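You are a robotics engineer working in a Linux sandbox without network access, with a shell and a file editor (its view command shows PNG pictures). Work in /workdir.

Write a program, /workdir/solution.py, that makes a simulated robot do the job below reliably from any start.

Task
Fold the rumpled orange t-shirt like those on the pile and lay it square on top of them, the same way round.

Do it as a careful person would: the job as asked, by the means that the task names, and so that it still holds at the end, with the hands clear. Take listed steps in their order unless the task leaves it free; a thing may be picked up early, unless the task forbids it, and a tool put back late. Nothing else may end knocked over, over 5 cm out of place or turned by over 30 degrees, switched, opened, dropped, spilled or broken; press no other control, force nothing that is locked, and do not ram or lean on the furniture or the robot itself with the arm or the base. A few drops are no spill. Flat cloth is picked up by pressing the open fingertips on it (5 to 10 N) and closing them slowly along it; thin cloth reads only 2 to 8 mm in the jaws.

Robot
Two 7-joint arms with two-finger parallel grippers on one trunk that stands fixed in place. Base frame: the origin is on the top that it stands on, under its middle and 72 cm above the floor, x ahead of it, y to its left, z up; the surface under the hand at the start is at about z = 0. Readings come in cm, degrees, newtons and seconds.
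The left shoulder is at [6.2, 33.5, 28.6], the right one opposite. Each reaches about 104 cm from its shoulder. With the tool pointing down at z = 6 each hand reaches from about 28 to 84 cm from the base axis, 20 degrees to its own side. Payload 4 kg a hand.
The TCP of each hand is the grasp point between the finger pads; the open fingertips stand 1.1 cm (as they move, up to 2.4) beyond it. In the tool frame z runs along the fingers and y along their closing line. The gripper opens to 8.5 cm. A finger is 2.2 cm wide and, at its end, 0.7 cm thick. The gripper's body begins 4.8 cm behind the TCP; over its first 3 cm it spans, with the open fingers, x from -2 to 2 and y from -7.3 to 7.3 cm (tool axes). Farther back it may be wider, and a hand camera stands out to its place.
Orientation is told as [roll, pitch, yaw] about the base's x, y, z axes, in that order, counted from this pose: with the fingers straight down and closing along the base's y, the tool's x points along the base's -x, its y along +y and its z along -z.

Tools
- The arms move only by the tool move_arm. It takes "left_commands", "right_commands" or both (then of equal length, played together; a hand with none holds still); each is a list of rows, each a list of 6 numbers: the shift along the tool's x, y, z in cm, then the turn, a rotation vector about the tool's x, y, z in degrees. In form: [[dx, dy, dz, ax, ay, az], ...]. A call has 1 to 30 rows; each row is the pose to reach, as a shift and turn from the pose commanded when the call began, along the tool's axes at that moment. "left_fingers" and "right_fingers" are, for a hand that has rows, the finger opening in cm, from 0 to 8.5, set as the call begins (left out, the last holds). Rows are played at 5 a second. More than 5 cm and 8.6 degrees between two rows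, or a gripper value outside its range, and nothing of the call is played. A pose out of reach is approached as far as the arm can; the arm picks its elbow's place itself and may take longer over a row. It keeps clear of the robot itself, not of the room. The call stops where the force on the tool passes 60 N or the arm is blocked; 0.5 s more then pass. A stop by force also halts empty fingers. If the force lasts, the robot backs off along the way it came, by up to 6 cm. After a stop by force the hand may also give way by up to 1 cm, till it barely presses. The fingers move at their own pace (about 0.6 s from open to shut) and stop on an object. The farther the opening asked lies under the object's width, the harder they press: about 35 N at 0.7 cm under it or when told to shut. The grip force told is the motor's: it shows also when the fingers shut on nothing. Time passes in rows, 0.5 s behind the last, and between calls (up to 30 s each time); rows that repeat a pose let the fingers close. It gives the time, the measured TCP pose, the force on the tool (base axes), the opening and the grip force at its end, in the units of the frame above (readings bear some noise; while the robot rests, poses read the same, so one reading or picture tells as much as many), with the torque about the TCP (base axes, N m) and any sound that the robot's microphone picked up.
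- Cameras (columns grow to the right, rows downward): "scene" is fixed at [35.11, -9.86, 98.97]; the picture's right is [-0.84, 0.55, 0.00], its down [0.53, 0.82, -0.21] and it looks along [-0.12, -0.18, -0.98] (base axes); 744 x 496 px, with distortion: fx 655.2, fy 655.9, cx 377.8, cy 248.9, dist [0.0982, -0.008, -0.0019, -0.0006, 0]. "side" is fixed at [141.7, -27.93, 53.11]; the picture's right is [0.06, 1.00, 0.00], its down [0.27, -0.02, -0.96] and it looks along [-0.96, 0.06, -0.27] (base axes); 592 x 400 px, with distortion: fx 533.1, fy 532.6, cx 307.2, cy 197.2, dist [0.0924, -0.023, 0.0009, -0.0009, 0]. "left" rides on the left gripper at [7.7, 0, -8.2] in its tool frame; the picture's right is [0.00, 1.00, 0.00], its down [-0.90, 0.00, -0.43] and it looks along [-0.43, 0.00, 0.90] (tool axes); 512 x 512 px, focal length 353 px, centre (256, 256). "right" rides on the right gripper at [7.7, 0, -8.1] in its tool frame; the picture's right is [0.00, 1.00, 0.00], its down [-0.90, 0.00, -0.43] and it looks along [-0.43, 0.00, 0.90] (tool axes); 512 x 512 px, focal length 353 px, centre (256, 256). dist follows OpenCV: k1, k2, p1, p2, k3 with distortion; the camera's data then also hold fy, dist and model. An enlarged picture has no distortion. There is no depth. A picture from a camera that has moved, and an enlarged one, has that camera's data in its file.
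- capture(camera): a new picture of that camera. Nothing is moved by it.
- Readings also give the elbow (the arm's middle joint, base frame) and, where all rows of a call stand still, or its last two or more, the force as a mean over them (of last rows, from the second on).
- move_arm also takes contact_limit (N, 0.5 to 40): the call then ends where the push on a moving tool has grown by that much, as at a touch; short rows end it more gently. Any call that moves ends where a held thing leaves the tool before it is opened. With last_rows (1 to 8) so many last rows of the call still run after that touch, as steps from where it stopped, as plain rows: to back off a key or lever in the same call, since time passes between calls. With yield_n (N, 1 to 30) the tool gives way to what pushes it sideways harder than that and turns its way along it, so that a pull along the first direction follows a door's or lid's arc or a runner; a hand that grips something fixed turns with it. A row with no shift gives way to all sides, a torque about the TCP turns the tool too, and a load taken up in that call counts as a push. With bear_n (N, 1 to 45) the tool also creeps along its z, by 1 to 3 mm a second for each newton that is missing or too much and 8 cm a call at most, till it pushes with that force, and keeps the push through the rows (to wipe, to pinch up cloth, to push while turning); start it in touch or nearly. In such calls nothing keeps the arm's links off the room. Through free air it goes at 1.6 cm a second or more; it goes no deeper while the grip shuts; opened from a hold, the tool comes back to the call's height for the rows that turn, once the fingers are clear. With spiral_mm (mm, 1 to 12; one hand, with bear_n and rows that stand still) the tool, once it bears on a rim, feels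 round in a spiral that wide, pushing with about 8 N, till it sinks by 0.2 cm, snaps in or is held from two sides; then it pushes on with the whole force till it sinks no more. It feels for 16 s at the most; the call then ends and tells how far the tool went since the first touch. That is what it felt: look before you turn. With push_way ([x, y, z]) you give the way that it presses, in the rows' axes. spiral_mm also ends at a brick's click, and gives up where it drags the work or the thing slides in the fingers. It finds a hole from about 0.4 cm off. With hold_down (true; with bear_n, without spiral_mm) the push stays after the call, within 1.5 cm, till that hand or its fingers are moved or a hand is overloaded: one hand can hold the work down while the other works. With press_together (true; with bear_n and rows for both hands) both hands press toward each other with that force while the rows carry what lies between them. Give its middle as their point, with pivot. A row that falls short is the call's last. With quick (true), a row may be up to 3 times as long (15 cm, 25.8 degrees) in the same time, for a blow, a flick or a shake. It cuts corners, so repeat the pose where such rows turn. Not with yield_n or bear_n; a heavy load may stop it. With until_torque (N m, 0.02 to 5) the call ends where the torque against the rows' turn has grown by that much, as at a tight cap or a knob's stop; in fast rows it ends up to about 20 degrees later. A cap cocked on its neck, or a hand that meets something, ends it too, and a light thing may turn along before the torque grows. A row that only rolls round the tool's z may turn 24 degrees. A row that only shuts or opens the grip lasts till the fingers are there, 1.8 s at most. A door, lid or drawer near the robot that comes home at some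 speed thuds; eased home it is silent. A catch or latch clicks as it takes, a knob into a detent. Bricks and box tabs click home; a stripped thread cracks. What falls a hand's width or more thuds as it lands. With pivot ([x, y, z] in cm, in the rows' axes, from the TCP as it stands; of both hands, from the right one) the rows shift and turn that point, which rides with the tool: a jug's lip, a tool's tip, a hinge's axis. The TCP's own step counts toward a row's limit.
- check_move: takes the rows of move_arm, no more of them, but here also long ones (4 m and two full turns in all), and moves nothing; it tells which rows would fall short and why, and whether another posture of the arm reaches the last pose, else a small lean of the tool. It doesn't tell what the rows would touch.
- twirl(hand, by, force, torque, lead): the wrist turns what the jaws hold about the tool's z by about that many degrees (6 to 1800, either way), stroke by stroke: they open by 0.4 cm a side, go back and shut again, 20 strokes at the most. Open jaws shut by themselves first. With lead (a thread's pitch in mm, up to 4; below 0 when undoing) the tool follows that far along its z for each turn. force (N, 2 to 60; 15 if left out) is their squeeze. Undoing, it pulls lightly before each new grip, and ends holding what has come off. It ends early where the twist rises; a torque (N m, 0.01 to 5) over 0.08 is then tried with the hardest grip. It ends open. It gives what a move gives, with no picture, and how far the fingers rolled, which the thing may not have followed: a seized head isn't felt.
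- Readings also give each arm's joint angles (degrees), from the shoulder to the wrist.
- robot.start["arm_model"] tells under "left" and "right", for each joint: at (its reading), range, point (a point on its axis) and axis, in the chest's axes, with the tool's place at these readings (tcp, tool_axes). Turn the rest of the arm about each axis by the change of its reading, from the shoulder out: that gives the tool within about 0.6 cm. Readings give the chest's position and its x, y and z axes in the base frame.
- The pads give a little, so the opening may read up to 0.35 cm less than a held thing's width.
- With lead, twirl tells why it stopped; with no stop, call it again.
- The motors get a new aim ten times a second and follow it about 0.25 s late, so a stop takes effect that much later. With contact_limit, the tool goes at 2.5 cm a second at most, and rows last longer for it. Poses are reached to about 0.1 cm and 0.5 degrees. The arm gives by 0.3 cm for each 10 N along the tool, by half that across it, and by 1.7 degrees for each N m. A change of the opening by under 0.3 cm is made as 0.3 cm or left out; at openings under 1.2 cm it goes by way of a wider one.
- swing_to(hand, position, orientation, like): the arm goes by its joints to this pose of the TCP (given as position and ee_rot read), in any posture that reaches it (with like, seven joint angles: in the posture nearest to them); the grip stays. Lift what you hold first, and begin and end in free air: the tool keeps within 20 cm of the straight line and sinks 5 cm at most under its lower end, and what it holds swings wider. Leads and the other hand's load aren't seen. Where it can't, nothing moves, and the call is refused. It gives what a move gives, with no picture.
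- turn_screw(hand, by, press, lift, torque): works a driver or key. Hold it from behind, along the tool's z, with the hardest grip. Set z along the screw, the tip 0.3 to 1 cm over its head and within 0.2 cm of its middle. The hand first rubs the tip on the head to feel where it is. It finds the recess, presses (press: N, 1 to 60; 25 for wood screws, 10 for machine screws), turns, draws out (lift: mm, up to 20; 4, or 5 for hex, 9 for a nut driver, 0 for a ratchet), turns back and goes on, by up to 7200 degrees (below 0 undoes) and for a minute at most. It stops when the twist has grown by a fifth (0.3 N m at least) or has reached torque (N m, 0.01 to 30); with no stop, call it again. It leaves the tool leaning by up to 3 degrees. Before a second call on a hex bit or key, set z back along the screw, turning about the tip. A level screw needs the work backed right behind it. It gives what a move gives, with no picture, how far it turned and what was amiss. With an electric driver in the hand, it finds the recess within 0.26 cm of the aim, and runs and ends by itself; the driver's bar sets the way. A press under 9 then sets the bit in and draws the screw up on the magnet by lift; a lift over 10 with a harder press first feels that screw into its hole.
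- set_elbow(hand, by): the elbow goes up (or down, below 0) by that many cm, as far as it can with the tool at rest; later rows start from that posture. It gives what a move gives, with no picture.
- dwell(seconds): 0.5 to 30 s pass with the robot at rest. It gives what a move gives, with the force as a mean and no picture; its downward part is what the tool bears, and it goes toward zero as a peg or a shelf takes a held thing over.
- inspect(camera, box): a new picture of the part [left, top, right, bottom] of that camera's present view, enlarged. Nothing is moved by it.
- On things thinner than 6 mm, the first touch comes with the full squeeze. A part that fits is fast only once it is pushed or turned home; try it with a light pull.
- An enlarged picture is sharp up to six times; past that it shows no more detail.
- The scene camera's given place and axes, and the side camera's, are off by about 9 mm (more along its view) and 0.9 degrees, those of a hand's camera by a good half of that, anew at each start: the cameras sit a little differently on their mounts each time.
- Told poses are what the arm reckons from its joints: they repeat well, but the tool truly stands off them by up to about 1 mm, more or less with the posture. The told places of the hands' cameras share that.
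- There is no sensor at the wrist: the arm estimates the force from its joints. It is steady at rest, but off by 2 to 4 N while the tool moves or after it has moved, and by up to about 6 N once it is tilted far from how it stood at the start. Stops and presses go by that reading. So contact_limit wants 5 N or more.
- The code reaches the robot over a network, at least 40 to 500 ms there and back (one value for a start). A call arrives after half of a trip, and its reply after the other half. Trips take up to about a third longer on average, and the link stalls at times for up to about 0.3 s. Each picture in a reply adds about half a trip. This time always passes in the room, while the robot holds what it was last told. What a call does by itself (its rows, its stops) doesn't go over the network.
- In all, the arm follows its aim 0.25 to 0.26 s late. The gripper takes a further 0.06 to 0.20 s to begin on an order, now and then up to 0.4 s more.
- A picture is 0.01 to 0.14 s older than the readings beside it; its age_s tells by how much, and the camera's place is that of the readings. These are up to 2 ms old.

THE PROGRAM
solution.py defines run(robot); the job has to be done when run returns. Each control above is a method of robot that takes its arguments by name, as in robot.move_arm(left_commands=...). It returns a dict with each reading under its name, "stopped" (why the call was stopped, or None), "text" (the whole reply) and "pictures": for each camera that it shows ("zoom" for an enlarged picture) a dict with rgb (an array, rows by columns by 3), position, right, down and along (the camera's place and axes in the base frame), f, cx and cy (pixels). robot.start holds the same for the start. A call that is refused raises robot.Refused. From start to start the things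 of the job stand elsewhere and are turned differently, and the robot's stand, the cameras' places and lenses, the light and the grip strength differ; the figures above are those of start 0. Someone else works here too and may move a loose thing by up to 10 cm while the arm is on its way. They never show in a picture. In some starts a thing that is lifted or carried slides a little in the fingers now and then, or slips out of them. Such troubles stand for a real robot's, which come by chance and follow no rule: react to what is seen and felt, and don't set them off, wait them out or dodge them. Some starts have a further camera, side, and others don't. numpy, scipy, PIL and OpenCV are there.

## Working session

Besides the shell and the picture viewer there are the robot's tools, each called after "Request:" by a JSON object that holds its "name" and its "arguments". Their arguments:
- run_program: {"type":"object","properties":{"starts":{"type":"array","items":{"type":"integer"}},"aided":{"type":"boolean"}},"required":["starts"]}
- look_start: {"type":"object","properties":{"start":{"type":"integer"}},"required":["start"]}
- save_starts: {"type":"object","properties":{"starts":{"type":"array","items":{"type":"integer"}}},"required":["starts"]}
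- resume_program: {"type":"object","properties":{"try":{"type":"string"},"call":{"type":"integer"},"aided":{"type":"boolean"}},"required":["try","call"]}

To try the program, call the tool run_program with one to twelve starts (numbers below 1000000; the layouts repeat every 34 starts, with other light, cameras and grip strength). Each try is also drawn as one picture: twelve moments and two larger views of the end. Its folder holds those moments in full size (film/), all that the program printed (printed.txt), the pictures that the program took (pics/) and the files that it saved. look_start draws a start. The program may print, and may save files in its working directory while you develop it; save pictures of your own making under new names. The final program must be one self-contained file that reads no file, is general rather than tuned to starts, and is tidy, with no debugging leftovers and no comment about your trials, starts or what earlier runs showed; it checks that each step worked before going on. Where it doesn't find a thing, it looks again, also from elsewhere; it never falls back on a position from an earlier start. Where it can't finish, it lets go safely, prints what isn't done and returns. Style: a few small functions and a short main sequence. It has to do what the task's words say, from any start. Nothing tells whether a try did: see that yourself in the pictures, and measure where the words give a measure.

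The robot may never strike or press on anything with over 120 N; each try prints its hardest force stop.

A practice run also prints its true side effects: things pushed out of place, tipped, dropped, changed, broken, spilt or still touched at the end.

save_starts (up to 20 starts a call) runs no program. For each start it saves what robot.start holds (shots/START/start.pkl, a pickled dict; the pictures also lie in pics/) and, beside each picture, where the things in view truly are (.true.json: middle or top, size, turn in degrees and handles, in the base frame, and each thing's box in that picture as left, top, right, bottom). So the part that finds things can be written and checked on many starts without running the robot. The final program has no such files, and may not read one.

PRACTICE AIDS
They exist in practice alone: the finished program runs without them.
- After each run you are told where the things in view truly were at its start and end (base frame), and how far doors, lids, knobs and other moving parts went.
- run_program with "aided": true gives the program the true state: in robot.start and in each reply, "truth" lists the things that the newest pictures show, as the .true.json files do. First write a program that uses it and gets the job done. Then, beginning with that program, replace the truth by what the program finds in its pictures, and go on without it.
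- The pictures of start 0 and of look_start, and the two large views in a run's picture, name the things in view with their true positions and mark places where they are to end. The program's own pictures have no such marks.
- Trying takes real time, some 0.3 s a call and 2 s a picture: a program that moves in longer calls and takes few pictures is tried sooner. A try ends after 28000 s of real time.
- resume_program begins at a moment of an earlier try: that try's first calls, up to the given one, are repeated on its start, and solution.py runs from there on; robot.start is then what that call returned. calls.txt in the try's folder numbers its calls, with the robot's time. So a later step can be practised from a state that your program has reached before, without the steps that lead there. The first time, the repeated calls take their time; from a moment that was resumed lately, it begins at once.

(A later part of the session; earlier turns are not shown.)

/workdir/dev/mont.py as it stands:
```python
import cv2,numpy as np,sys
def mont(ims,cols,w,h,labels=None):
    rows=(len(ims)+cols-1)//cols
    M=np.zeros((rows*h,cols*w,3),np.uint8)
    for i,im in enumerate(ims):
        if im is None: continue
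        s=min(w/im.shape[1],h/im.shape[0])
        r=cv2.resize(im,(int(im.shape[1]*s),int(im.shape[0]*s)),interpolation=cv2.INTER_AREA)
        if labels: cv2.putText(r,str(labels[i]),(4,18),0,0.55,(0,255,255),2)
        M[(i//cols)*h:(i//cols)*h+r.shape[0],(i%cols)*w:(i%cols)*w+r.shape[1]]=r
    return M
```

View /workdir/dev/v.png

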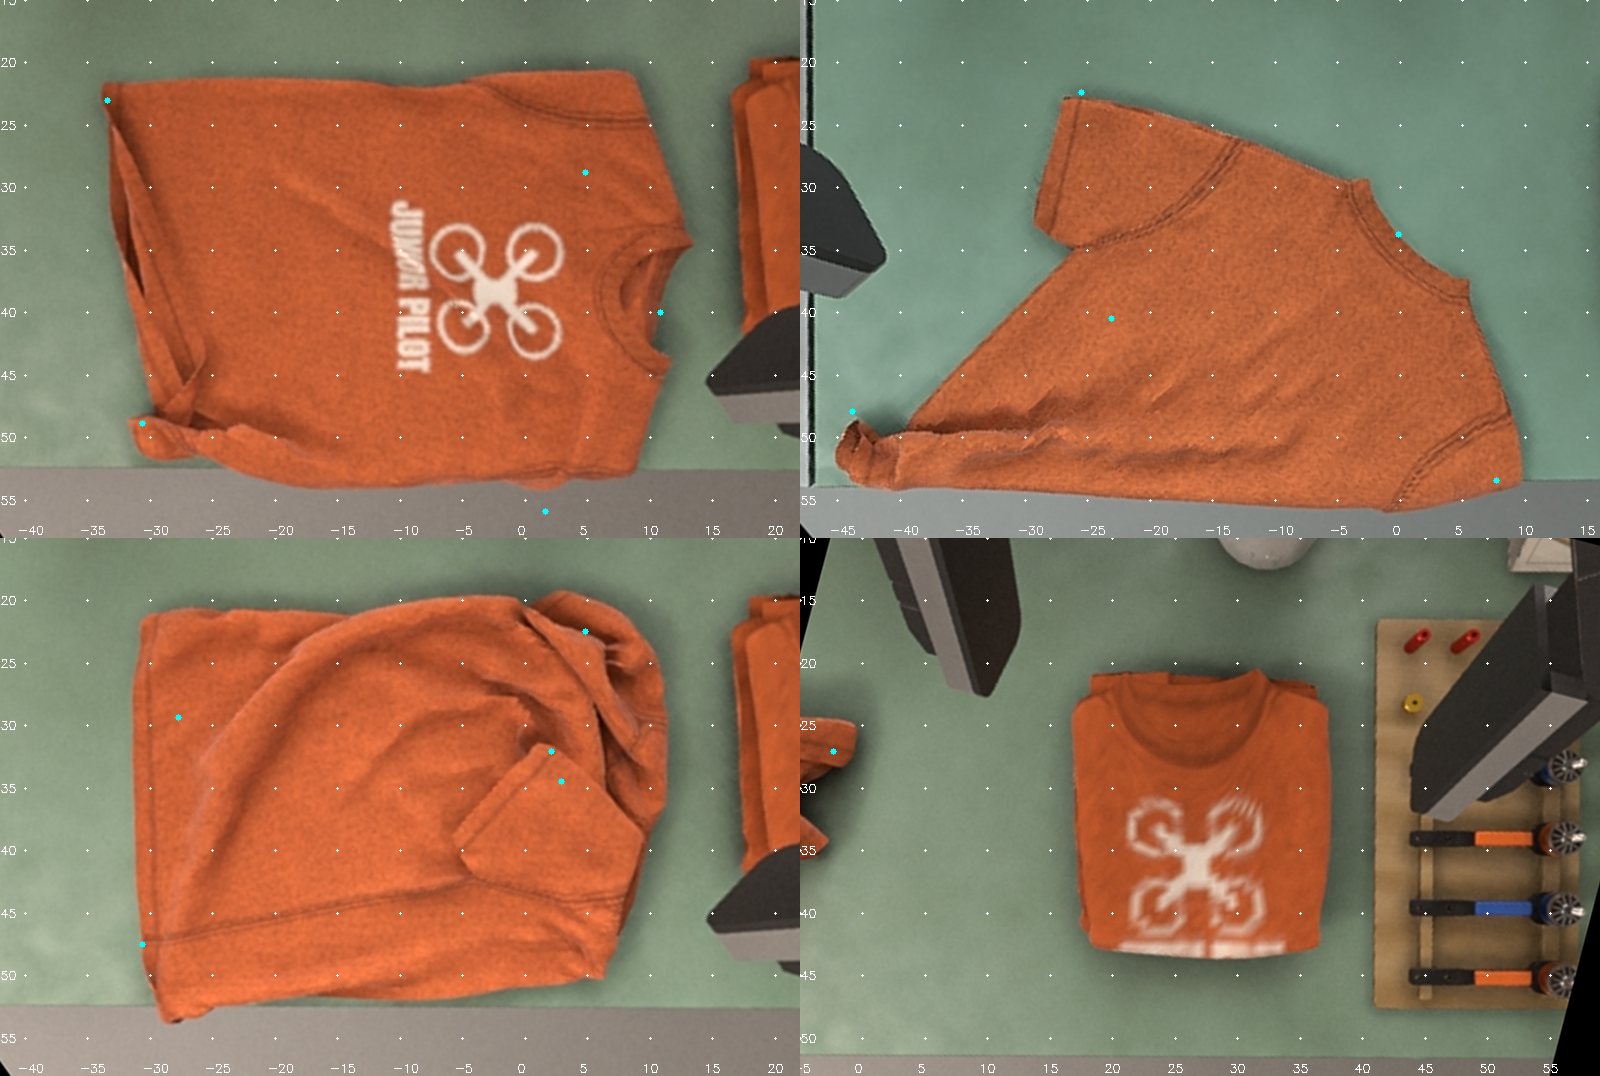

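```bash
cd /workdir && ls . dev runs && cat solution.py
```

```text
.:
dev
pics
runs
shots
solution.py
start0

dev:
__pycache__
kin.py
lay.py
lib0.py
lib1.py
log.txt
m.py
mont.py
sc0.png
sc1.png
sc2.png
side.png
v.png
zoom.py

runs:
003_start0
004_start0
004_start102
004_start34
004_start68
005_start0
005_start1
005_start13
005_start20
005_start27
005_start3
005_start6
005_start9
006_start0
006_start1
006_start16
006_start20
006_start5
006_start9
007_start0
007_start1
007_start16
007_start20
007_start5
007_start9
import sys,os
sys.path.insert(0,'/workdir/dev')
from lib1 import *
OTHER={'left':'right','right':'left'}
V=[0,1,5,9,16,20].index(int(os.getcwd().split('start')[-1]))
def nearest_blob(pic,p):
    return min(blobs(orange(ortho(pic))),key=lambda o:np.linalg.norm(o-p,axis=1).min())
def inward(o,tip,d=2.0):
    m=fill(o); g=to_cm(np.argwhere(m)[:,::-1]); g=g[np.linalg.norm(g-tip,axis=1)<5]
    u=unit(g.mean(0)-tip); return tip+d*u,ang(u)
def lay_tail(b,h,yc,xl):
    sg=1 if h=='left' else -1; o=OTHER[h]
    p=b.pose[h]
    y0,y1=yc-sg*22,yc+sg*26
    b.move({h:[[p[0],p[1],25,p[3]],[xl,y0,54,p[3]],[xl,y1,14,p[3]]]})
def view(b,name,c,h='left',H=58):
    o=OTHER[h]
    b.move({o:[park(o)],h:[look_pose(h,c,H)]},fingers={'left':8.5,'right':8.5})
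    pic=b.shot(h); save(b,pic,name)
    t=b.truth(); return pic,np.array(t['own_corners'])[:,:2],np.array(t['neck'])[:2]
def run(robot):
    b=Bot(robot); b.home()
    b.move({'left':[look_pose('left',[36,25],50)],'right':[look_pose('right',[34,-18],50)]})
    pl=b.shot('left'); save(b,pl,'a_pile'); pr=b.shot('right')
    pile=max(blobs(orange(ortho(pl,4))),key=lambda o:o[:,1].mean() if len(o)>350 else -99)
    y0=pile[:,1].min()-4; yc=y0-27; xe=pile[:,0].max()+9; xl=xe-19; log('yc',yc,xe)
    heap=nearest_blob(pr,[28,yc-8]); c=heap.mean(0)
    tip=heap[np.argmax(np.linalg.norm(heap-c,axis=1))]
    p,a=inward(heap,tip,2.5); save(b,pr,'b_heap',[p])
    b.move({'right':[park('right')]})
    pinch(b,{'left':(p,a+90)},top=3.4)
    lay_tail(b,'left',yc,xl)
    b.move({'right':[look_pose('right',[xl,yc-14],45)]})
    pic=b.shot('right'); bl=nearest_blob(pic,[xl,yc])
    tip=bl[np.argmax(np.linalg.norm(bl-b.pose['left'][:2],axis=1))]; p,a=inward(bl,tip)
    save(b,pic,'c_tail',[p])
    pinch(b,{'right':(p,a+90)})
    span=np.linalg.norm(b.pose['left'][:3]-b.pose['right'][:3])+2; log('span',span)
    yl,yr=b.pose['left'][3],b.pose['right'][3]
    def both(x,z,s): return {'left':[x,-31+s,z,yl],'right':[x,-31,z,yr]}
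    path=[both(xe-32,38,span),both(xe-6,10,span),both(xe-3,5,span)]
    b.move({h:[q[h] for q in path] for h in HANDS})
    let_go(b,['left'])
    b.move({'left':[look_pose('left',[xe-22,-5],50)]},fingers={'left':8.5})
    pic=b.shot('left'); S=np.array(b.truth()['own_corners'][2])[:2]
    bl=nearest_blob(pic,S); tip=bl[np.argmin(np.linalg.norm(bl-S,axis=1))]; p,a=inward(bl,tip,2.5)
    save(b,pic,'d_diag',[p])
    edge=ang(p-b.pose['right'][:2])
    pinch(b,{'left':(p,edge+(90 if V%2 else 0))})
    yl=b.pose['left'][3]+90-edge; yr=b.pose['right'][3]
    gap=np.linalg.norm(b.pose['left'][:2]-b.pose['right'][:2]); log('gap',gap)
    dy=np.sqrt(gap**2-7**2)
    def both(x,z,dx,dz): return {'left':[x+dx,y0-42+dy,z+dz,yl],'right':[x,y0-42,z,yr]}
    xf=min(xe-2,52)
    path=[both(xf-8,20,-3,5),both(xf-33,40,0,7),both(xf-4,8,4,5),both(xf,4,7,0)]
    b.move({h:[q[h] for q in path] for h in HANDS})
    let_go(b,HANDS)
    pic,C,N=view(b,'e_flat',[xf-16,y0-20])
    untwist(b)
    # flip with the far fold
    H,S=C[0],C[3]; u=unit(N-(C[0]+C[1])/2); v=unit(perp(u)); v=v*np.sign(v@(C[0]-C[1]))
    ph=H+1.8*u-1.8*v; ps=S-1.8*v-2.5*u
    cl=ang(u)+(90 if V%2 else 0)
    pinch(b,{'left':(ps,cl),'right':(ph,cl)},w=[4,4,3,3,2.5,2.5][V])
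    yl=b.pose['left'][3]+90-ang(u); yr=b.pose['right'][3]+90-ang(u)
    dy=(ps-ph)@u+.5; lead=(ps-ph)@v; log('dy,lead',dy,lead)
    path=[both(ph[0],20,-lead/2,lead/2),both(xf-33,40,0,lead),both(xf-4,8,lead*.6,lead*.7),both(xf,4,lead,0)]
    if xe>55: path=path[:2]+[both(xf-8,8,lead*.6,lead*.7),both(xf-4,3.5,lead,0)]
    b.move({h:[q[h] for q in path] for h in HANDS})
    let_go(b,HANDS)
    pic,C,N=view(b,'f_flat',[xf-16,y0-20])
```

```bash
cd /workdir && cat dev/lib1.py dev/kin.py dev/lib0.py dev/m.py dev/zoom.py
```

```text
import numpy as np, cv2, time, pickle
from scipy.spatial.transform import Rotation as Rot
HANDS=('left','right')
BASE={'left':np.array([6.,33.]),'right':np.array([6.,-33.])}
DOWN=np.diag([-1.,1,-1])
LOG=open('log.txt','a',buffering=1)
def log(*a): print(*a,file=LOG)
np.set_printoptions(precision=1,suppress=True,linewidth=160)
def unit(v): v=np.asarray(v,float); return v/max(np.linalg.norm(v),1e-9)
def ang(v): return np.degrees(np.arctan2(v[1],v[0]))
def dirv(a): return np.array([np.cos(np.radians(a)),np.sin(np.radians(a))])
def perp(v): return np.array([-v[1],v[0]])
def wrap(a,period=360): return (a+period/2)%period-period/2
def azimuth(h,p): return ang(np.asarray(p[:2])-BASE[h])
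def lean_needed(h,p):
    r=np.linalg.norm(np.asarray(p[:2])-BASE[h])
    t=np.radians(np.arange(-50,100,.25))
    wr,wz=r-31*np.sin(t),p[2]+31*np.cos(t)-28.6
    d=np.hypot(wr,wz)
    fore=np.arctan2(wz,wr)-np.arccos(np.clip((d*d+31.4**2-42.1**2)/(2*d*31.4),-1,1))
    bend=np.degrees(fore-t)+90
    bad=np.maximum(0,d-70)+np.maximum(0,27.5-d)+np.maximum(0,bend-108)+np.maximum(0,12-wr)
    return np.degrees(t[np.argmin(bad*10+np.abs(t))])
def rotation(pose):
    """pose = x y z yaw lean_x lean_y (the way the fingers lean, degrees)"""
    return Rot.from_rotvec([pose[5],-pose[4],0],degrees=True).as_matrix()@Rot.from_euler('z',pose[3],degrees=True).as_matrix()@DOWN
def reachable(h,pose):
    pose=np.array(pose,float)
    if len(pose)==4: pose=np.r_[pose,0,0]
    out=dirv(azimuth(h,pose)); need=lean_needed(h,pose); have=pose[4:]@out
    if need>0 and have<need or need<0 and have>need: pose[4:]+=out*(need-have)
    return pose
def yaw_for(h,p,closing,near=None):
    mid=180+azimuth(h,p) if near is None else near
    return mid+wrap(closing-90-mid,180)
class Bot:
    def __init__(s,robot):
        s.r=robot; s.pose={}; s.take(robot.start)
    def take(s,reply):
        s.last=reply
        for h in HANDS:
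            R=Rot.from_euler('xyz',reply[h+'_ee_rot'],degrees=True).as_matrix()@DOWN
            z=R[:,2]; lean=unit(z[:2])*np.degrees(np.arccos(np.clip(-z[2],-1,1)))
            flat=Rot.from_rotvec([lean[1],-lean[0],0],degrees=True).as_matrix().T@R@DOWN
            p=np.array(reply[h+'_position']); mid=180+azimuth(h,p)
            s.pose[h]=np.r_[p,mid+wrap(ang(flat[:2,0])-mid),lean]
        return reply
    def move(s,paths,fingers=None,step=4.5,hold=0,**kw):
        """paths: hand -> list of poses (equal counts)"""
        P={h:[s.pose[h]]+[np.r_[p,0,0][:6] for p in ps] for h,ps in paths.items()}
        rows={h:[] for h in P}
        for k in range(len(next(iter(paths.values())))):
            n=1
            while True:
                seg={h:[P[h][0] if not rows[h] else rows[h][-1]]+[reachable(h,P[h][k]+(P[h][k+1]-P[h][k])*i/n) for i in range(1,n+1)] for h in P}
                D=np.concatenate([np.diff(v,axis=0) for v in seg.values()])
                over=max(np.linalg.norm(D[:,:3],axis=1).max()/step,np.linalg.norm(D[:,3:],axis=1).max()/8)
                if over<=1 or n>150: break
                n=max(n+1,int(n*min(over,1.3)))
            for h in P: rows[h]+=seg[h][1:]
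        for h in P: rows[h]+=[rows[h][-1]]*hold
        while next(iter(rows.values())):
            n=min(30,len(next(iter(rows.values()))))
            while max(np.linalg.norm(r[3:]-s.pose[h][3:]) for h in P for r in rows[h][:n])>120: n-=1
            a={}
            for h in P:
                R=rotation(s.pose[h])
                a[h+'_commands']=[[*map(float,R.T@(r[:3]-s.pose[h][:3])),*map(float,Rot.from_matrix(R.T@rotation(r)).as_rotvec(degrees=True))] for r in rows[h][:n]]
                if fingers and h in fingers: a[h+'_fingers']=fingers[h]
            t0=time.time(); c0=s.last['clock']
            s.take(s.r.move_arm(**a,**kw))
            short=False
            for h in P:
                err=np.linalg.norm(s.pose[h][:3]-rows[h][n-1][:3]); short|=err>2 and 'bear_n' not in kw
                log('  mv',h[0],s.pose[h],'err %.2f'%err,'F',s.last[h+'_ft_force'],'w',s.last[h+'_width'],'n',n,'t %.1f(+%.1f)'%(s.last['clock'],s.last['clock']-c0),'real %.0f'%(time.time()-t0),(s.last['stopped'] or '')[:70],np.array(s.last[h+'_joint angles']).astype(int))
                rows[h]=rows[h][n:]
            if short and not s.last['stopped']: log('SHORT',[l for l in s.last['text'].split('\n') if ':' not in l or 'short' in l or 'row' in l])
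            if s.last['stopped'] or short: return False
        return True
    def home(s):
        for h,sg in(('right',-1),('left',1)):
            try: s.take(s.r.swing_to(hand=h,position=[45,25*sg,35],orientation=[0,0,180],like=[10,13,0,88,0,80,-12]))
            except s.r.Refused as e: log('refused',e)
            log('home',h,s.pose[h],s.last[h+'_joint angles'],s.last['clock'])
    def shot(s,h):
        r=s.r.capture(camera=h); s.last['truth']=r.get('truth',[]); return r['pictures'][h]
    def truth(s):
        for t in s.last.get('truth',[]):
            if t['name']=='orange t-shirt': return t
def look_pose(h,xy,height=60):
    a=azimuth(h,xy); d=dirv(a)
    return np.r_[np.asarray(xy)-3.4*d,height-10.7,180+a,25.5*d]
def park(h): return [40,42 if h=='left' else -55,38,180,0,0]
PX=0.2; X0,Y0,NX,NY=-5,-65,400,600
def to_px(p): p=np.asarray(p,float); return np.stack([(p[...,1]-Y0)/PX,(p[...,0]-X0)/PX],-1)
def to_cm(q): q=np.asarray(q,float); return np.stack([q[...,1]*PX+X0,q[...,0]*PX+Y0],-1)
def project(pic,P):
    d=P-pic['position']; w=np.maximum(d@pic['along'],1e-3)
    return pic['cx']+pic['f']*(d@pic['right'])/w,pic['cy']+pic['f']*(d@pic['down'])/w
def ortho(pic,z=0.4):
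    g=to_cm(np.stack(np.meshgrid(np.arange(NY),np.arange(NX)),-1))
    u,v=project(pic,np.dstack([g,np.full(g.shape[:2],z)]))
    return cv2.remap(pic['rgb'],u.astype('f4')-.5,v.astype('f4')-.5,cv2.INTER_LINEAR)
def orange(img):
    r,g,b=np.moveaxis(cv2.GaussianBlur(img,(0,0),.8).astype(float),2,0)
    return ((r>1.3*g+6)&(r>1.5*b)&(g>b*.9)).astype('u1')
def blobs(mask,least=60):
    cs,_=cv2.findContours(cv2.morphologyEx(mask,cv2.MORPH_OPEN,np.ones((3,3))),cv2.RETR_EXTERNAL,cv2.CHAIN_APPROX_NONE)
    return [to_cm(c[:,0]) for c in cs if cv2.contourArea(c)*PX*PX>least]
def fill(outline):
    m=np.zeros((NX,NY),'u1'); cv2.fillPoly(m,[np.round(to_px(outline)).astype('i4')],1); return m
def save(b,pic,name,marks=()):
    im=ortho(pic)[...,::-1].copy(); t=b.truth()
    if t:
        for k,c in enumerate(t['own_corners']+[t['neck']]): cv2.putText(im,'HHSSN'[k]+str(k),tuple(to_px(c[:2]).astype(int)),0,.45,(255,255,0),1); cv2.circle(im,tuple(to_px(c[:2]).astype(int)),2,(255,255,0),-1)
        log(name,t['own_corners'],t['neck'],t['lies_open'],t['top_z'])
    for m in marks: cv2.circle(im,tuple(to_px(m[:2]).astype(int)),4,(255,0,0),1)
    cv2.imwrite(name+'.png',im); pickle.dump((pic,t),open(name+'.pkl','wb'))
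def pinch(b,spots,w=4.,force=7,top=3.2,hover=12):
    """spots: hand -> (xy, closing angle[, lean])"""
    at={h:np.r_[s[0][:2],0,yaw_for(h,s[0],s[1]),s[2] if len(s)>2 else [0,0]] for h,s in spots.items()}
    up=lambda z:np.array([0,0,z,0,0,0])
    b.move({h:[a+up(hover),a+up(top)] for h,a in at.items()},fingers={h:w for h in at})
    b.move({h:[b.pose[h]] for h in at},hold=3,bear_n=force)
    b.move({h:[b.pose[h]+up(z) for z in (.05,.1,.15,.18)] for h in at},fingers={h:0 for h in at})
def let_go(b,hands,w=5,rise=10):
    up=lambda z:np.array([0,0,z,0,0,0])
    b.move({h:[b.pose[h]+up(z) for z in (.05,.1,.15,rise)] for h in hands},fingers={h:w for h in hands})
def untwist(b):
    for h,sg in(('right',-1),('left',1)):
        if abs(b.last[h+'_joint angles'][2])>75:
            try: b.take(b.r.swing_to(hand=h,position=[42,33*sg,35],orientation=[0,0,180],like=[0,13,0,88,0,80,0])); log('untwist',h,b.last['clock'])
            except b.r.Refused as e: log('refused',e)
import numpy as np,pickle
from scipy.spatial.transform import Rotation as Rot
from lib0 import ori
def rod(a,t):
    K=np.array([[0,-a[2],a[1]],[a[2],0,-a[0]],[-a[1],a[0],0]])
    return np.eye(3)+np.sin(t)*K+(1-np.cos(t))*K@K
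class Arm:
    def __init__(s,start,h):
        m=start['arm_model'][h]; s.at=np.array(m['at']); s.lim=np.array(m['range']); c=np.array(start['chest position'])
        s.pt=np.array(m['point'])+c; s.ax=np.array(m['axis']); s.ax/=np.linalg.norm(s.ax,axis=1)[:,None]
        s.tcp=np.array(m['tcp'])+c; s.R=np.array(m['tool_axes']).T
    def fk(s,q):
        R=np.eye(3);t=np.zeros(3);P=[];A=[]
        for i in range(7):
            p=R@s.pt[i]+t;a=R@s.ax[i];P.append(p);A.append(a)
            Q=rod(a,np.radians(q[i]-s.at[i]));R=Q@R;t=Q@(t-p)+p
        return R@s.tcp+t,R@s.R,np.array(P),np.array(A)
    def ik(s,p,R,q,pref=None,n=80):
        q=np.array(q,float)
        for _ in range(n):
            x,Rx,P,A=s.fk(q)
            e=np.r_[p-x,30*Rot.from_matrix(R@Rx.T).as_rotvec()]
            J=np.r_[np.cross(A,x-P).T,30*A.T]
            Ji=J.T@np.linalg.inv(J@J.T+4*np.eye(6))
            d=Ji@e
            if pref is not None and _<n-15: d+=(np.eye(7)-Ji@J)@(np.radians(pref-q)*np.array([.1,0,.3,0,.3,0,0]))
            d*=min(1,0.3/np.abs(d).max())
            q=np.clip(q+np.degrees(d),s.lim[:,0],s.lim[:,1])
        return q,np.linalg.norm(e)
import numpy as np, cv2, time
from scipy.spatial.transform import Rotation as Rot
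R0=np.diag([-1.,1,-1])
def ori(roll=0,pitch=0,yaw=0): return Rot.from_euler('xyz',[roll,pitch,yaw],degrees=True).as_matrix()@R0
class Bot:
    def __init__(s,robot):
        s.r=robot; s.last=robot.start; s.cmd={}
        for h in('left','right'): s.sync(h)
    def sync(s,h): s.cmd[h]=(np.array(s.last[h+'_position'],float),ori(*s.last[h+'_ee_rot']))
    def move(s,left=None,right=None,step=4.5,turn=8,fing={},hold=0,**kw):
        goals={h:g for h,g in(('left',left),('right',right)) if g is not None}
        n=1
        G={}
        for h,g in goals.items():
            p0,Ra=s.cmd[h]; p=np.array(g[0],float); Rb=Ra if g[1] is None else g[1]
            rv=Rot.from_matrix(Ra.T@Rb).as_rotvec(degrees=True)
            n=max(n,int(np.ceil(np.linalg.norm(p-p0)/step)),int(np.ceil(np.linalg.norm(rv)/turn)))
            G[h]=(p0,Ra,p,rv)
        ts=list(np.arange(1,n+1)/n)+[1]*hold
        while ts:
            part,ts=ts[:30],ts[30:]
            a={}
            for h,(p0,Ra,p,rv) in G.items():
                pc,Rc=s.cmd[h]; rows=[]
                for t in part:
                    pp=p0+t*(p-p0); RR=Ra@Rot.from_rotvec(rv*t,degrees=True).as_matrix()
                    rows.append([*map(float,Rc.T@(pp-pc)),*map(float,Rot.from_matrix(Rc.T@RR).as_rotvec(degrees=True))])
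                a[h+'_commands']=rows; s.cmd[h]=(pp,RR)
                if h in fing: a[h+'_fingers']=fing[h]
            t0=time.time()
            s.last=s.r.move_arm(**a,**kw)
            for h in G:
                err=np.linalg.norm(np.array(s.last[h+'_position'])-s.cmd[h][0])
                print('  mv',h,s.last[h+'_position'],s.last[h+'_ee_rot'],'err %.2f'%err,'F',s.last[h+'_ft_force'],'w',s.last[h+'_width'],'stop',s.last['stopped'],'t',s.last['clock'],'real %.1f'%(time.time()-t0),list(s.last['pictures']))
                if s.last['stopped'] or err>1.5 or 'bear_n' in kw: s.sync(h)
            if s.last['stopped']: break
        return s.last
#!/usr/bin/env python3
import sys,glob,os
sys.path.insert(0,'/workdir/dev')
from mont import *
out=sys.argv[1];cols=int(sys.argv[2]);w=int(sys.argv[3]);fs=sys.argv[4:]
ims=[cv2.imread(f) for f in fs]
h=max(int(w*i.shape[0]/i.shape[1]) for i in ims)
cv2.imwrite(out,mont(ims,cols,w,h,[os.path.basename(f)[:-4] for f in fs]))
import sys,pickle,numpy as np,cv2,os
sys.path.insert(0,'/workdir/dev')
from mont import mont
def zoom(f,x0,x1,y0,y1,px=0.08,z=0.4,grid=True):
    pic,t=pickle.load(open(f,'rb'))
    X,Y=np.meshgrid(np.arange(x0,x1,px),np.arange(y0,y1,px),indexing='ij')
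    d=np.dstack([X,Y,np.full_like(X,z)])-pic['position'];w=d@pic['along']
    im=cv2.remap(pic['rgb'],(pic['cx']-.5+pic['f']*(d@pic['right'])/w).astype('f4'),(pic['cy']-.5+pic['f']*(d@pic['down'])/w).astype('f4'),cv2.INTER_CUBIC)[...,::-1].copy()
    if grid:
      for x in range(int(np.ceil(x0/5))*5,int(x1),5):
        cv2.putText(im,str(x),(0,int((x-x0)/px)+4),0,.4,(255,255,255),1)
        for y in range(int(np.ceil(y0/5))*5,int(y1),5):
            cv2.circle(im,(int((y-y0)/px),int((x-x0)/px)),1,(255,255,255),-1)
      for y in range(int(np.ceil(y0/5))*5,int(y1),5): cv2.putText(im,str(y),(int((y-y0)/px)-8,im.shape[0]-4),0,.4,(255,255,255),1)
    if t:
        for c in t['own_corners']+[t['neck']]: cv2.circle(im,(int((c[1]-y0)/px),int((c[0]-x0)/px)),3,(255,255,0),-1)
    return im
```

View /workdir/start0/pics/000_scene.png

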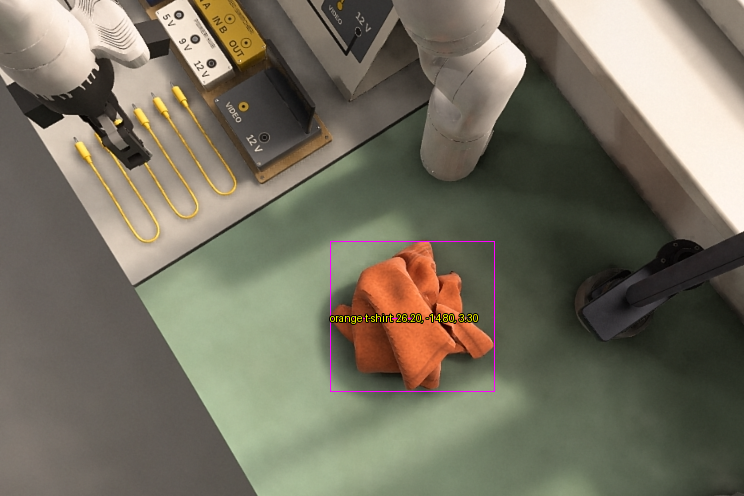

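```bash
cd /workdir && ls runs/007_start5 runs/007_start5/film && python3 dev/m.py dev/v.png 3 600 runs/007_start5/[a-f]_*.png
```

```text
runs/007_start5:
a_pile.pkl
a_pile.png
b_heap.pkl
b_heap.png
c_tail.pkl
c_tail.png
calls.txt
d_diag.pkl
d_diag.png
e_flat.pkl
e_flat.png
f_flat.pkl
f_flat.png
film
film.png
log.txt
pics
printed.txt
solution.py

runs/007_start5/film:
00_0s.png
01_7s.png
02_16s.png
03_35s.png
04_42s.png
05_50s.png
06_58s.png
07_69s.png
08_76s.png
09_88s.png
10_93s.png
11_93s.png
```

View /workdir/dev/v.png

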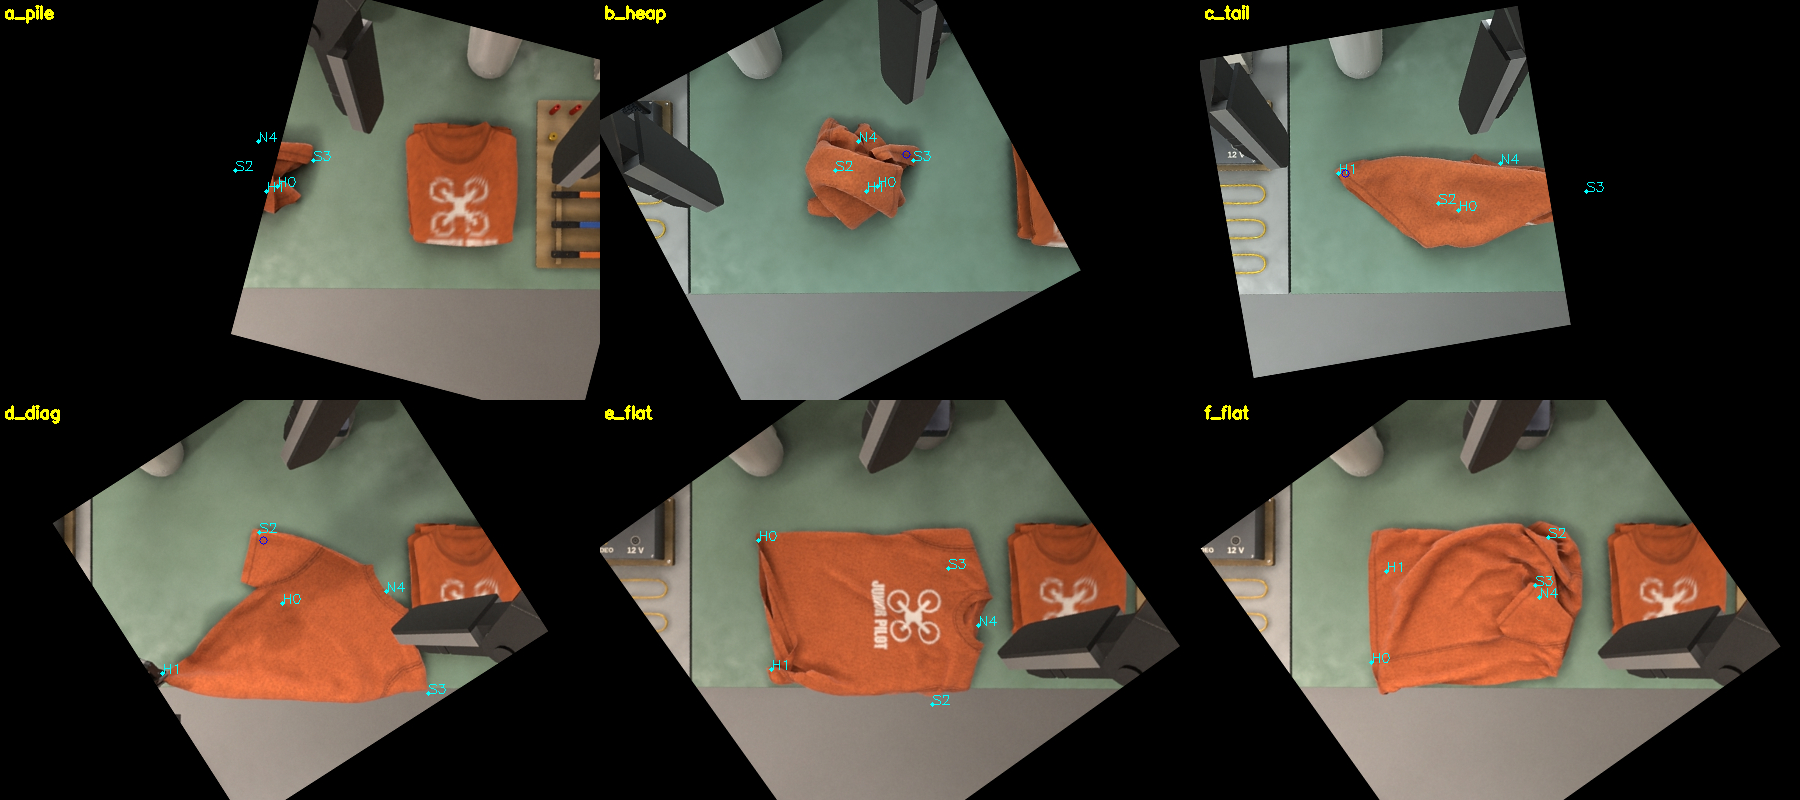

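```bash
cd /workdir && cat > /tmp/a.py <<'E'
import pickle,json,glob,numpy as np,sys
sys.path.insert(0,'dev')
out={}
for s in range(34):
    P=None;H=None
    for f in glob.glob(f'shots/{s}/pics/*.true.json'):
        d=json.load(open(f)); d=d if isinstance(d,list) else d.get('things',d)
        for t in d:
            if t['name'].startswith('folded'): P=t
            if t['name']=='orange t-shirt': H=t
    c=lambda t:None if t is None else np.round(t.get('middle',t.get('top')),1).tolist()
    print(s,c(P),c(H))
st=pickle.load(open('shots/0/start.pkl','rb'))
print(st['arm_model']['left']['range'])
print(P)
E
python3 /tmp/a.py; cat runs/007_start5/log.txt | cut -c1-200
```

```text
home right [ 45.  -25.   35.  179.9  -0.2  -0.2] [11.3, 12.0, -0.3, 85.0, 0.2, 83.3, -11.8] 7.4
home left [ 45.   25.1  35.  179.8  -0.   -0.1] [12.4, 11.7, 1.5, 85.2, -0.4, 83.0, -10.7] 15.7
  mv l [ 32.6  25.8  39.2 165.4  24.8  -6.5] err 0.14 F [-2.2, -2.2, -3.1] w 8.51 n 5 t 17.3(+1.6) real 3  [ 11 -24  -1 113  -1  64   1]
  mv r [ 30.9 -19.6  39.3 208.3  22.9  12.2] err 0.08 F [-0.3, -2.6, 2.3] w 8.51 n 5 t 17.3(+1.6) real 3  [ 15 -23  -6 113  -5  64   7]
a_pile [[32.2, -9.5, 3.5], [33.2, -11.8, 0.1], [29.0, -18.0, 0.1], [27.1, -2.3, 1.1]] [23.4, -13.4, 0.2] 0.18 9.2
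yc -14.199999999999989 52.400000000000006
b_heap [[32.2, -9.5, 3.5], [33.2, -11.8, 0.1], [29.0, -18.0, 0.1], [27.1, -2.3, 1.1]] [23.4, -13.4, 0.2] 0.18 9.2
  mv r [ 40.1 -55.   38.  180.3  -0.    0.1] err 0.08 F [-1.7, -1.4, -1.0] w 8.51 n 9 t 20.6(+3.3) real 3  [-5 13 36 79 -8 89 42]
  mv l [ 25.9  -3.6   3.5 116.3   0.1   0.2] err 0.12 F [-0.9, 0.5, -0.3] w 4.06 n 12 t 24.4(+3.8) real 17  [ 43  41 -25 111  31  34 -26]
  mv l [ 25.8  -3.6   2.2 116.3   0.1   0.2] err 1.22 F [1.1, 0.4, 0.5] w 4.06 n 4 t 25.7(+1.3) real 20  [ 44  42 -24 111  32  32 -27]
  mv l [ 25.9  -3.6   2.4 116.3   0.1   0.2] err 0.08 F [0.2, 0.2, 0.0] w 0.38 n 4 t 28.2(+2.5) real 35  [ 44  42 -24 111  32  32 -27]
  mv l [ 33.4  -0.1  23.9 116.2  -0.1  -0. ] err 0.09 F [-0.3, -1.2, -0.7] w 0.38 n 30 t 35.0(+6.8) real 85  [ 24  24 -37  93  16  67  -1]
  mv l [ 33.3  11.8  14.1 116.3  -0.1  -0. ] err 0.10 F [0.8, 0.4, 0.6] w 0.38 n 4 t 36.5(+1.5) real 18  [  9  23 -36 118  19  44   5]
  mv r [ 30.2 -28.8  34.3 189.6  24.8   4.3] err 0.17 F [-1.4, -1.4, 0.0] w 8.51 n 7 t 39.2(+2.7) real 29  [  8 -28   0 124  -1  58   1]
c_tail [[37.1, -13.2, 0.8], [29.6, -37.3, 0.9], [35.8, -17.2, 0.1], [33.2, 12.2, 12.3]] [27.8, -4.9, 0.2] 0.31 16.6
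  mv r [ 29.7 -35.9   3.1 252.2  -5.9   0.5] err 0.14 F [-0.7, -0.3, 1.0] w 4.03 n 11 t 42.4(+3.2) real 33  [  1  30  10 139 -18  17  98]
  mv r [ 29.6 -35.9   2.7 252.1  -5.8   0.6] err 0.40 F [0.1, -2.0, 1.7] w 4.03 n 4 t 43.7(+1.3) real 15  [  0  31  10 139 -18  15  98]
  mv r [ 29.6 -35.9   2.8 252.6  -6.2   0.8] err 0.06 F [-0.5, -1.9, 1.4] w 0.35 n 4 t 45.1(+1.4) real 12  [  0  31  10 139 -17  16  98]
span 51.069548601958836
  mv l [ 49.5  20.    5.  116.3  -0.1  -0. ] err 0.08 F [-1.3, -2.5, -0.2] w 0.38 n 20 t 49.8(+4.7) real 52  [  1  41 -21 103  23  39  26]
  mv r [ 49.4 -31.1   5.  252.6   0.3  -0.2] err 0.15 F [-1.1, -0.6, -1.3] w 0.35 n 20 t 49.8(+4.7) real 52  [ 10  37  11 108 -12  34  81]
  mv l [ 49.4  20.1  15.1 116.3   0.   -0.1] err 0.16 F [0.4, -0.3, -1.4] w 5.06 n 6 t 52.0(+2.2) real 24  [ -1  32 -26  98  17  53  31]
  mv l [ 28.5  -2.2  39.2 122.7  13.9 -21.4] err 0.13 F [-0.3, -0.9, -1.3] w 8.51 n 9 t 54.5(+2.5) real 27  [  9  -4 -44  98  -5  58   5]
d_diag [[35.8, -8.6, 0.2], [49.7, -32.5, 2.7], [21.5, -13.1, 0.1], [53.7, 20.8, -7.0]] [33.2, 12.2, 0.2] 0.63 4.3
  mv l [ 23.1 -12.2   3.1  54.4  -0.2   0.1] err 0.10 F [0.5, -2.9, -1.4] w 4.03 n 12 t 57.6(+3.1) real 31  [ 43  53 -43  97  45  49  18]
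  mv l [ 23.2 -12.3   2.4  54.6   0.1  -0.4] err 0.70 F [1.2, 0.9, 7.7] w 4.06 n 4 t 59.5(+1.9) real 22  [ 43  53 -42  97  46  47  18]
  mv l [ 23.3 -12.5   2.6  54.6   0.2  -0.3] err 0.16 F [1.0, -0.4, 7.4] w 0.35 n 4 t 62.3(+2.8) real 29  [ 43  53 -42  97  46  48  18]
gap 32.10996729988992
  mv l [57.3  2.2  3.4 -0.  -0.4  0.4] err 0.59 F [0.1, -0.4, 1.5] w 0.35 n 29 t 68.8(+6.5) real 73  [  6  69 -59  68  58  72 115]
  mv r [ 50.4 -29.2   4.  252.6  -0.3  -0.1] err 0.04 F [-2.2, -0.2, 1.3] w 0.35 n 29 t 68.8(+6.5) real 73  [ 12  40  11 106 -12  35  79]
  mv l [57.2  2.3 13.5  0.1 -0.3  0.4] err 0.12 F [1.1, -1.3, -0.8] w 4.99 n 6 t 71.9(+3.1) real 26  [  6  62 -63  64  53  81 118]
  mv r [ 50.3 -29.2  13.9 252.6  -0.3  -0. ] err 0.16 F [-0.6, -1.5, -0.1] w 4.99 n 6 t 71.9(+3.1) real 26  [ 14  29  13 101  -8  50  76]
  mv r [ 40.5 -53.4  36.5 184.6   0.3   0.1] err 0.13 F [-0.6, 0.7, -0.2] w 8.51 n 15 t 76.2(+4.3) real 9  [-1 12 38 83 -8 86 44]
  mv l [ 34.   -3.9  45.2 117.1  13.8 -19.6] err 0.11 F [-0.6, 1.2, -1.4] w 8.51 n 15 t 76.2(+4.3) real 9  [  0   8 -62  80  10  71   2]
  mv r [ 40.1 -55.   38.1 179.7  -0.3   0. ] err 0.10 F [0.4, 0.0, -0.5] w 8.51 n 1 t 77.1(+0.9) real 2  [-3 14 39 79 -8 89 42]
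  mv l [ 32.4  -4.4  47.3 125.5  14.9 -20.8] err 0.04 F [0.6, -1.2, -2.0] w 8.51 n 1 t 77.1(+0.9) real 2  [  0   6 -61  78   8  73  -6]
e_flat [[23.0, -33.4, 0.2], [48.9, -30.6, 0.4], [55.9, 1.6, -10.9], [28.8, 4.8, 0.1]] [40.0, 10.8, 0.5] 0.75 3.3
  mv l [ 30.2   2.1   3.1 174.6  -0.1  -0.1] err 0.17 F [0.1, -1.2, -0.3] w 3.04 n 11 t 80.1(+3.0) real 6  [ 32  40 -27 116  34  31 -79]
  mv r [ 25.  -31.8   3.1 174.9 -15.2  -1.1] err 0.09 F [0.0, -2.1, -1.1] w 2.94 n 11 t 80.1(+3.0) real 6  [ 14  32  14 139 -16  24   9]
  mv l [ 30.2   2.1   2.6 174.5  -0.   -0.1] err 0.54 F [-1.1, -0.1, 9.6] w 3.07 n 4 t 81.5(+1.4) real 12  [ 33  41 -26 116  35  30 -79]
  mv r [ 24.9 -31.8   2.7 175.  -14.9  -0.7] err 0.42 F [0.2, -0.5, 7.7] w 3.01 n 4 t 81.5(+1.4) real 12  [ 13  33  13 140 -17  23  10]
  mv l [ 30.3   2.1   2.7 174.5  -0.1  -0.2] err 0.16 F [-0.1, 1.5, 6.8] w 0.35 n 4 t 82.9(+1.4) real 11  [ 32  41 -26 116  34  30 -79]
  mv r [ 24.8 -31.8   2.8 174.6 -15.6  -0.9] err 0.15 F [0.9, -0.1, 3.6] w 0.35 n 4 t 82.9(+1.4) real 11  [ 13  33  13 139 -17  24  10]
dy,lead 34.77650748997579 -2.1755619678238345
  mv l [ 48.1   5.6   3.7 179.9  -0.1   0.2] err 0.32 F [-0.5, -3.4, 0.5] w 0.26 n 21 t 87.6(+4.7) real 30  [ 16  48 -28  93  29  45 -57]
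  mv r [ 50.4 -29.2   3.8 180.2  -0.1  -0.2] err 0.18 F [-1.9, -0.5, -0.7] w 0.32 n 21 t 87.6(+4.7) real 30  [ 16  40  16 106 -18  35  11]
  mv l [ 48.1   5.7  13.8 180.    0.    0.1] err 0.11 F [1.3, -0.5, -0.4] w 4.99 n 6 t 90.0(+2.4) real 9  [ 13  40 -31  88  23  58 -52]
  mv r [ 50.4 -29.2  13.8 180.2   0.   -0.2] err 0.08 F [-0.8, -1.5, 1.2] w 4.99 n 6 t 90.0(+2.4) real 9  [ 18  30  20 101 -12  50   7]
  mv r [ 40.  -54.9  38.  179.8  -0.2   0.1] err 0.08 F [-0.2, -0.3, 1.3] w 8.51 n 9 t 93.1(+3.1) real 3  [-9 13 30 79 -6 89 39]
  mv l [ 32.6  -4.5  47.1 125.4  14.7 -20.6] err 0.20 F [-0.6, -0.3, -1.0] w 8.51 n 9 t 93.1(+3.1) real 3  [  0   6 -61  78   8  73  -6]
f_flat [[47.5, -30.6, 0.3], [29.4, -27.7, 0.2], [22.5, 4.8, 0.1], [32.1, 2.1, 2.2]] [34.5, 2.9, 0.7] 0.69 4.1Traceback (most recent call last):
  File "/tmp/a.py", line 12, in <module>
    print(s,c(P),c(H))
            ~^^^
  File "/tmp/a.py", line 11, in <lambda>
    c=lambda t:None if t is None else np.round(t.get('middle',t.get('top')),1).tolist()
                                      ~~~~~~~~^^^^^^^^^^^^^^^^^^^^^^^^^^^^^^^^
    return _wrapfunc(a, 'round', decimals=decimals, out=out)
    return _wrapit(obj, method, *args, **kwds)
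    result = getattr(arr, method)(*args, **kwds)
TypeError: unsupported operand type(s) for *: 'NoneType' and 'float'
```

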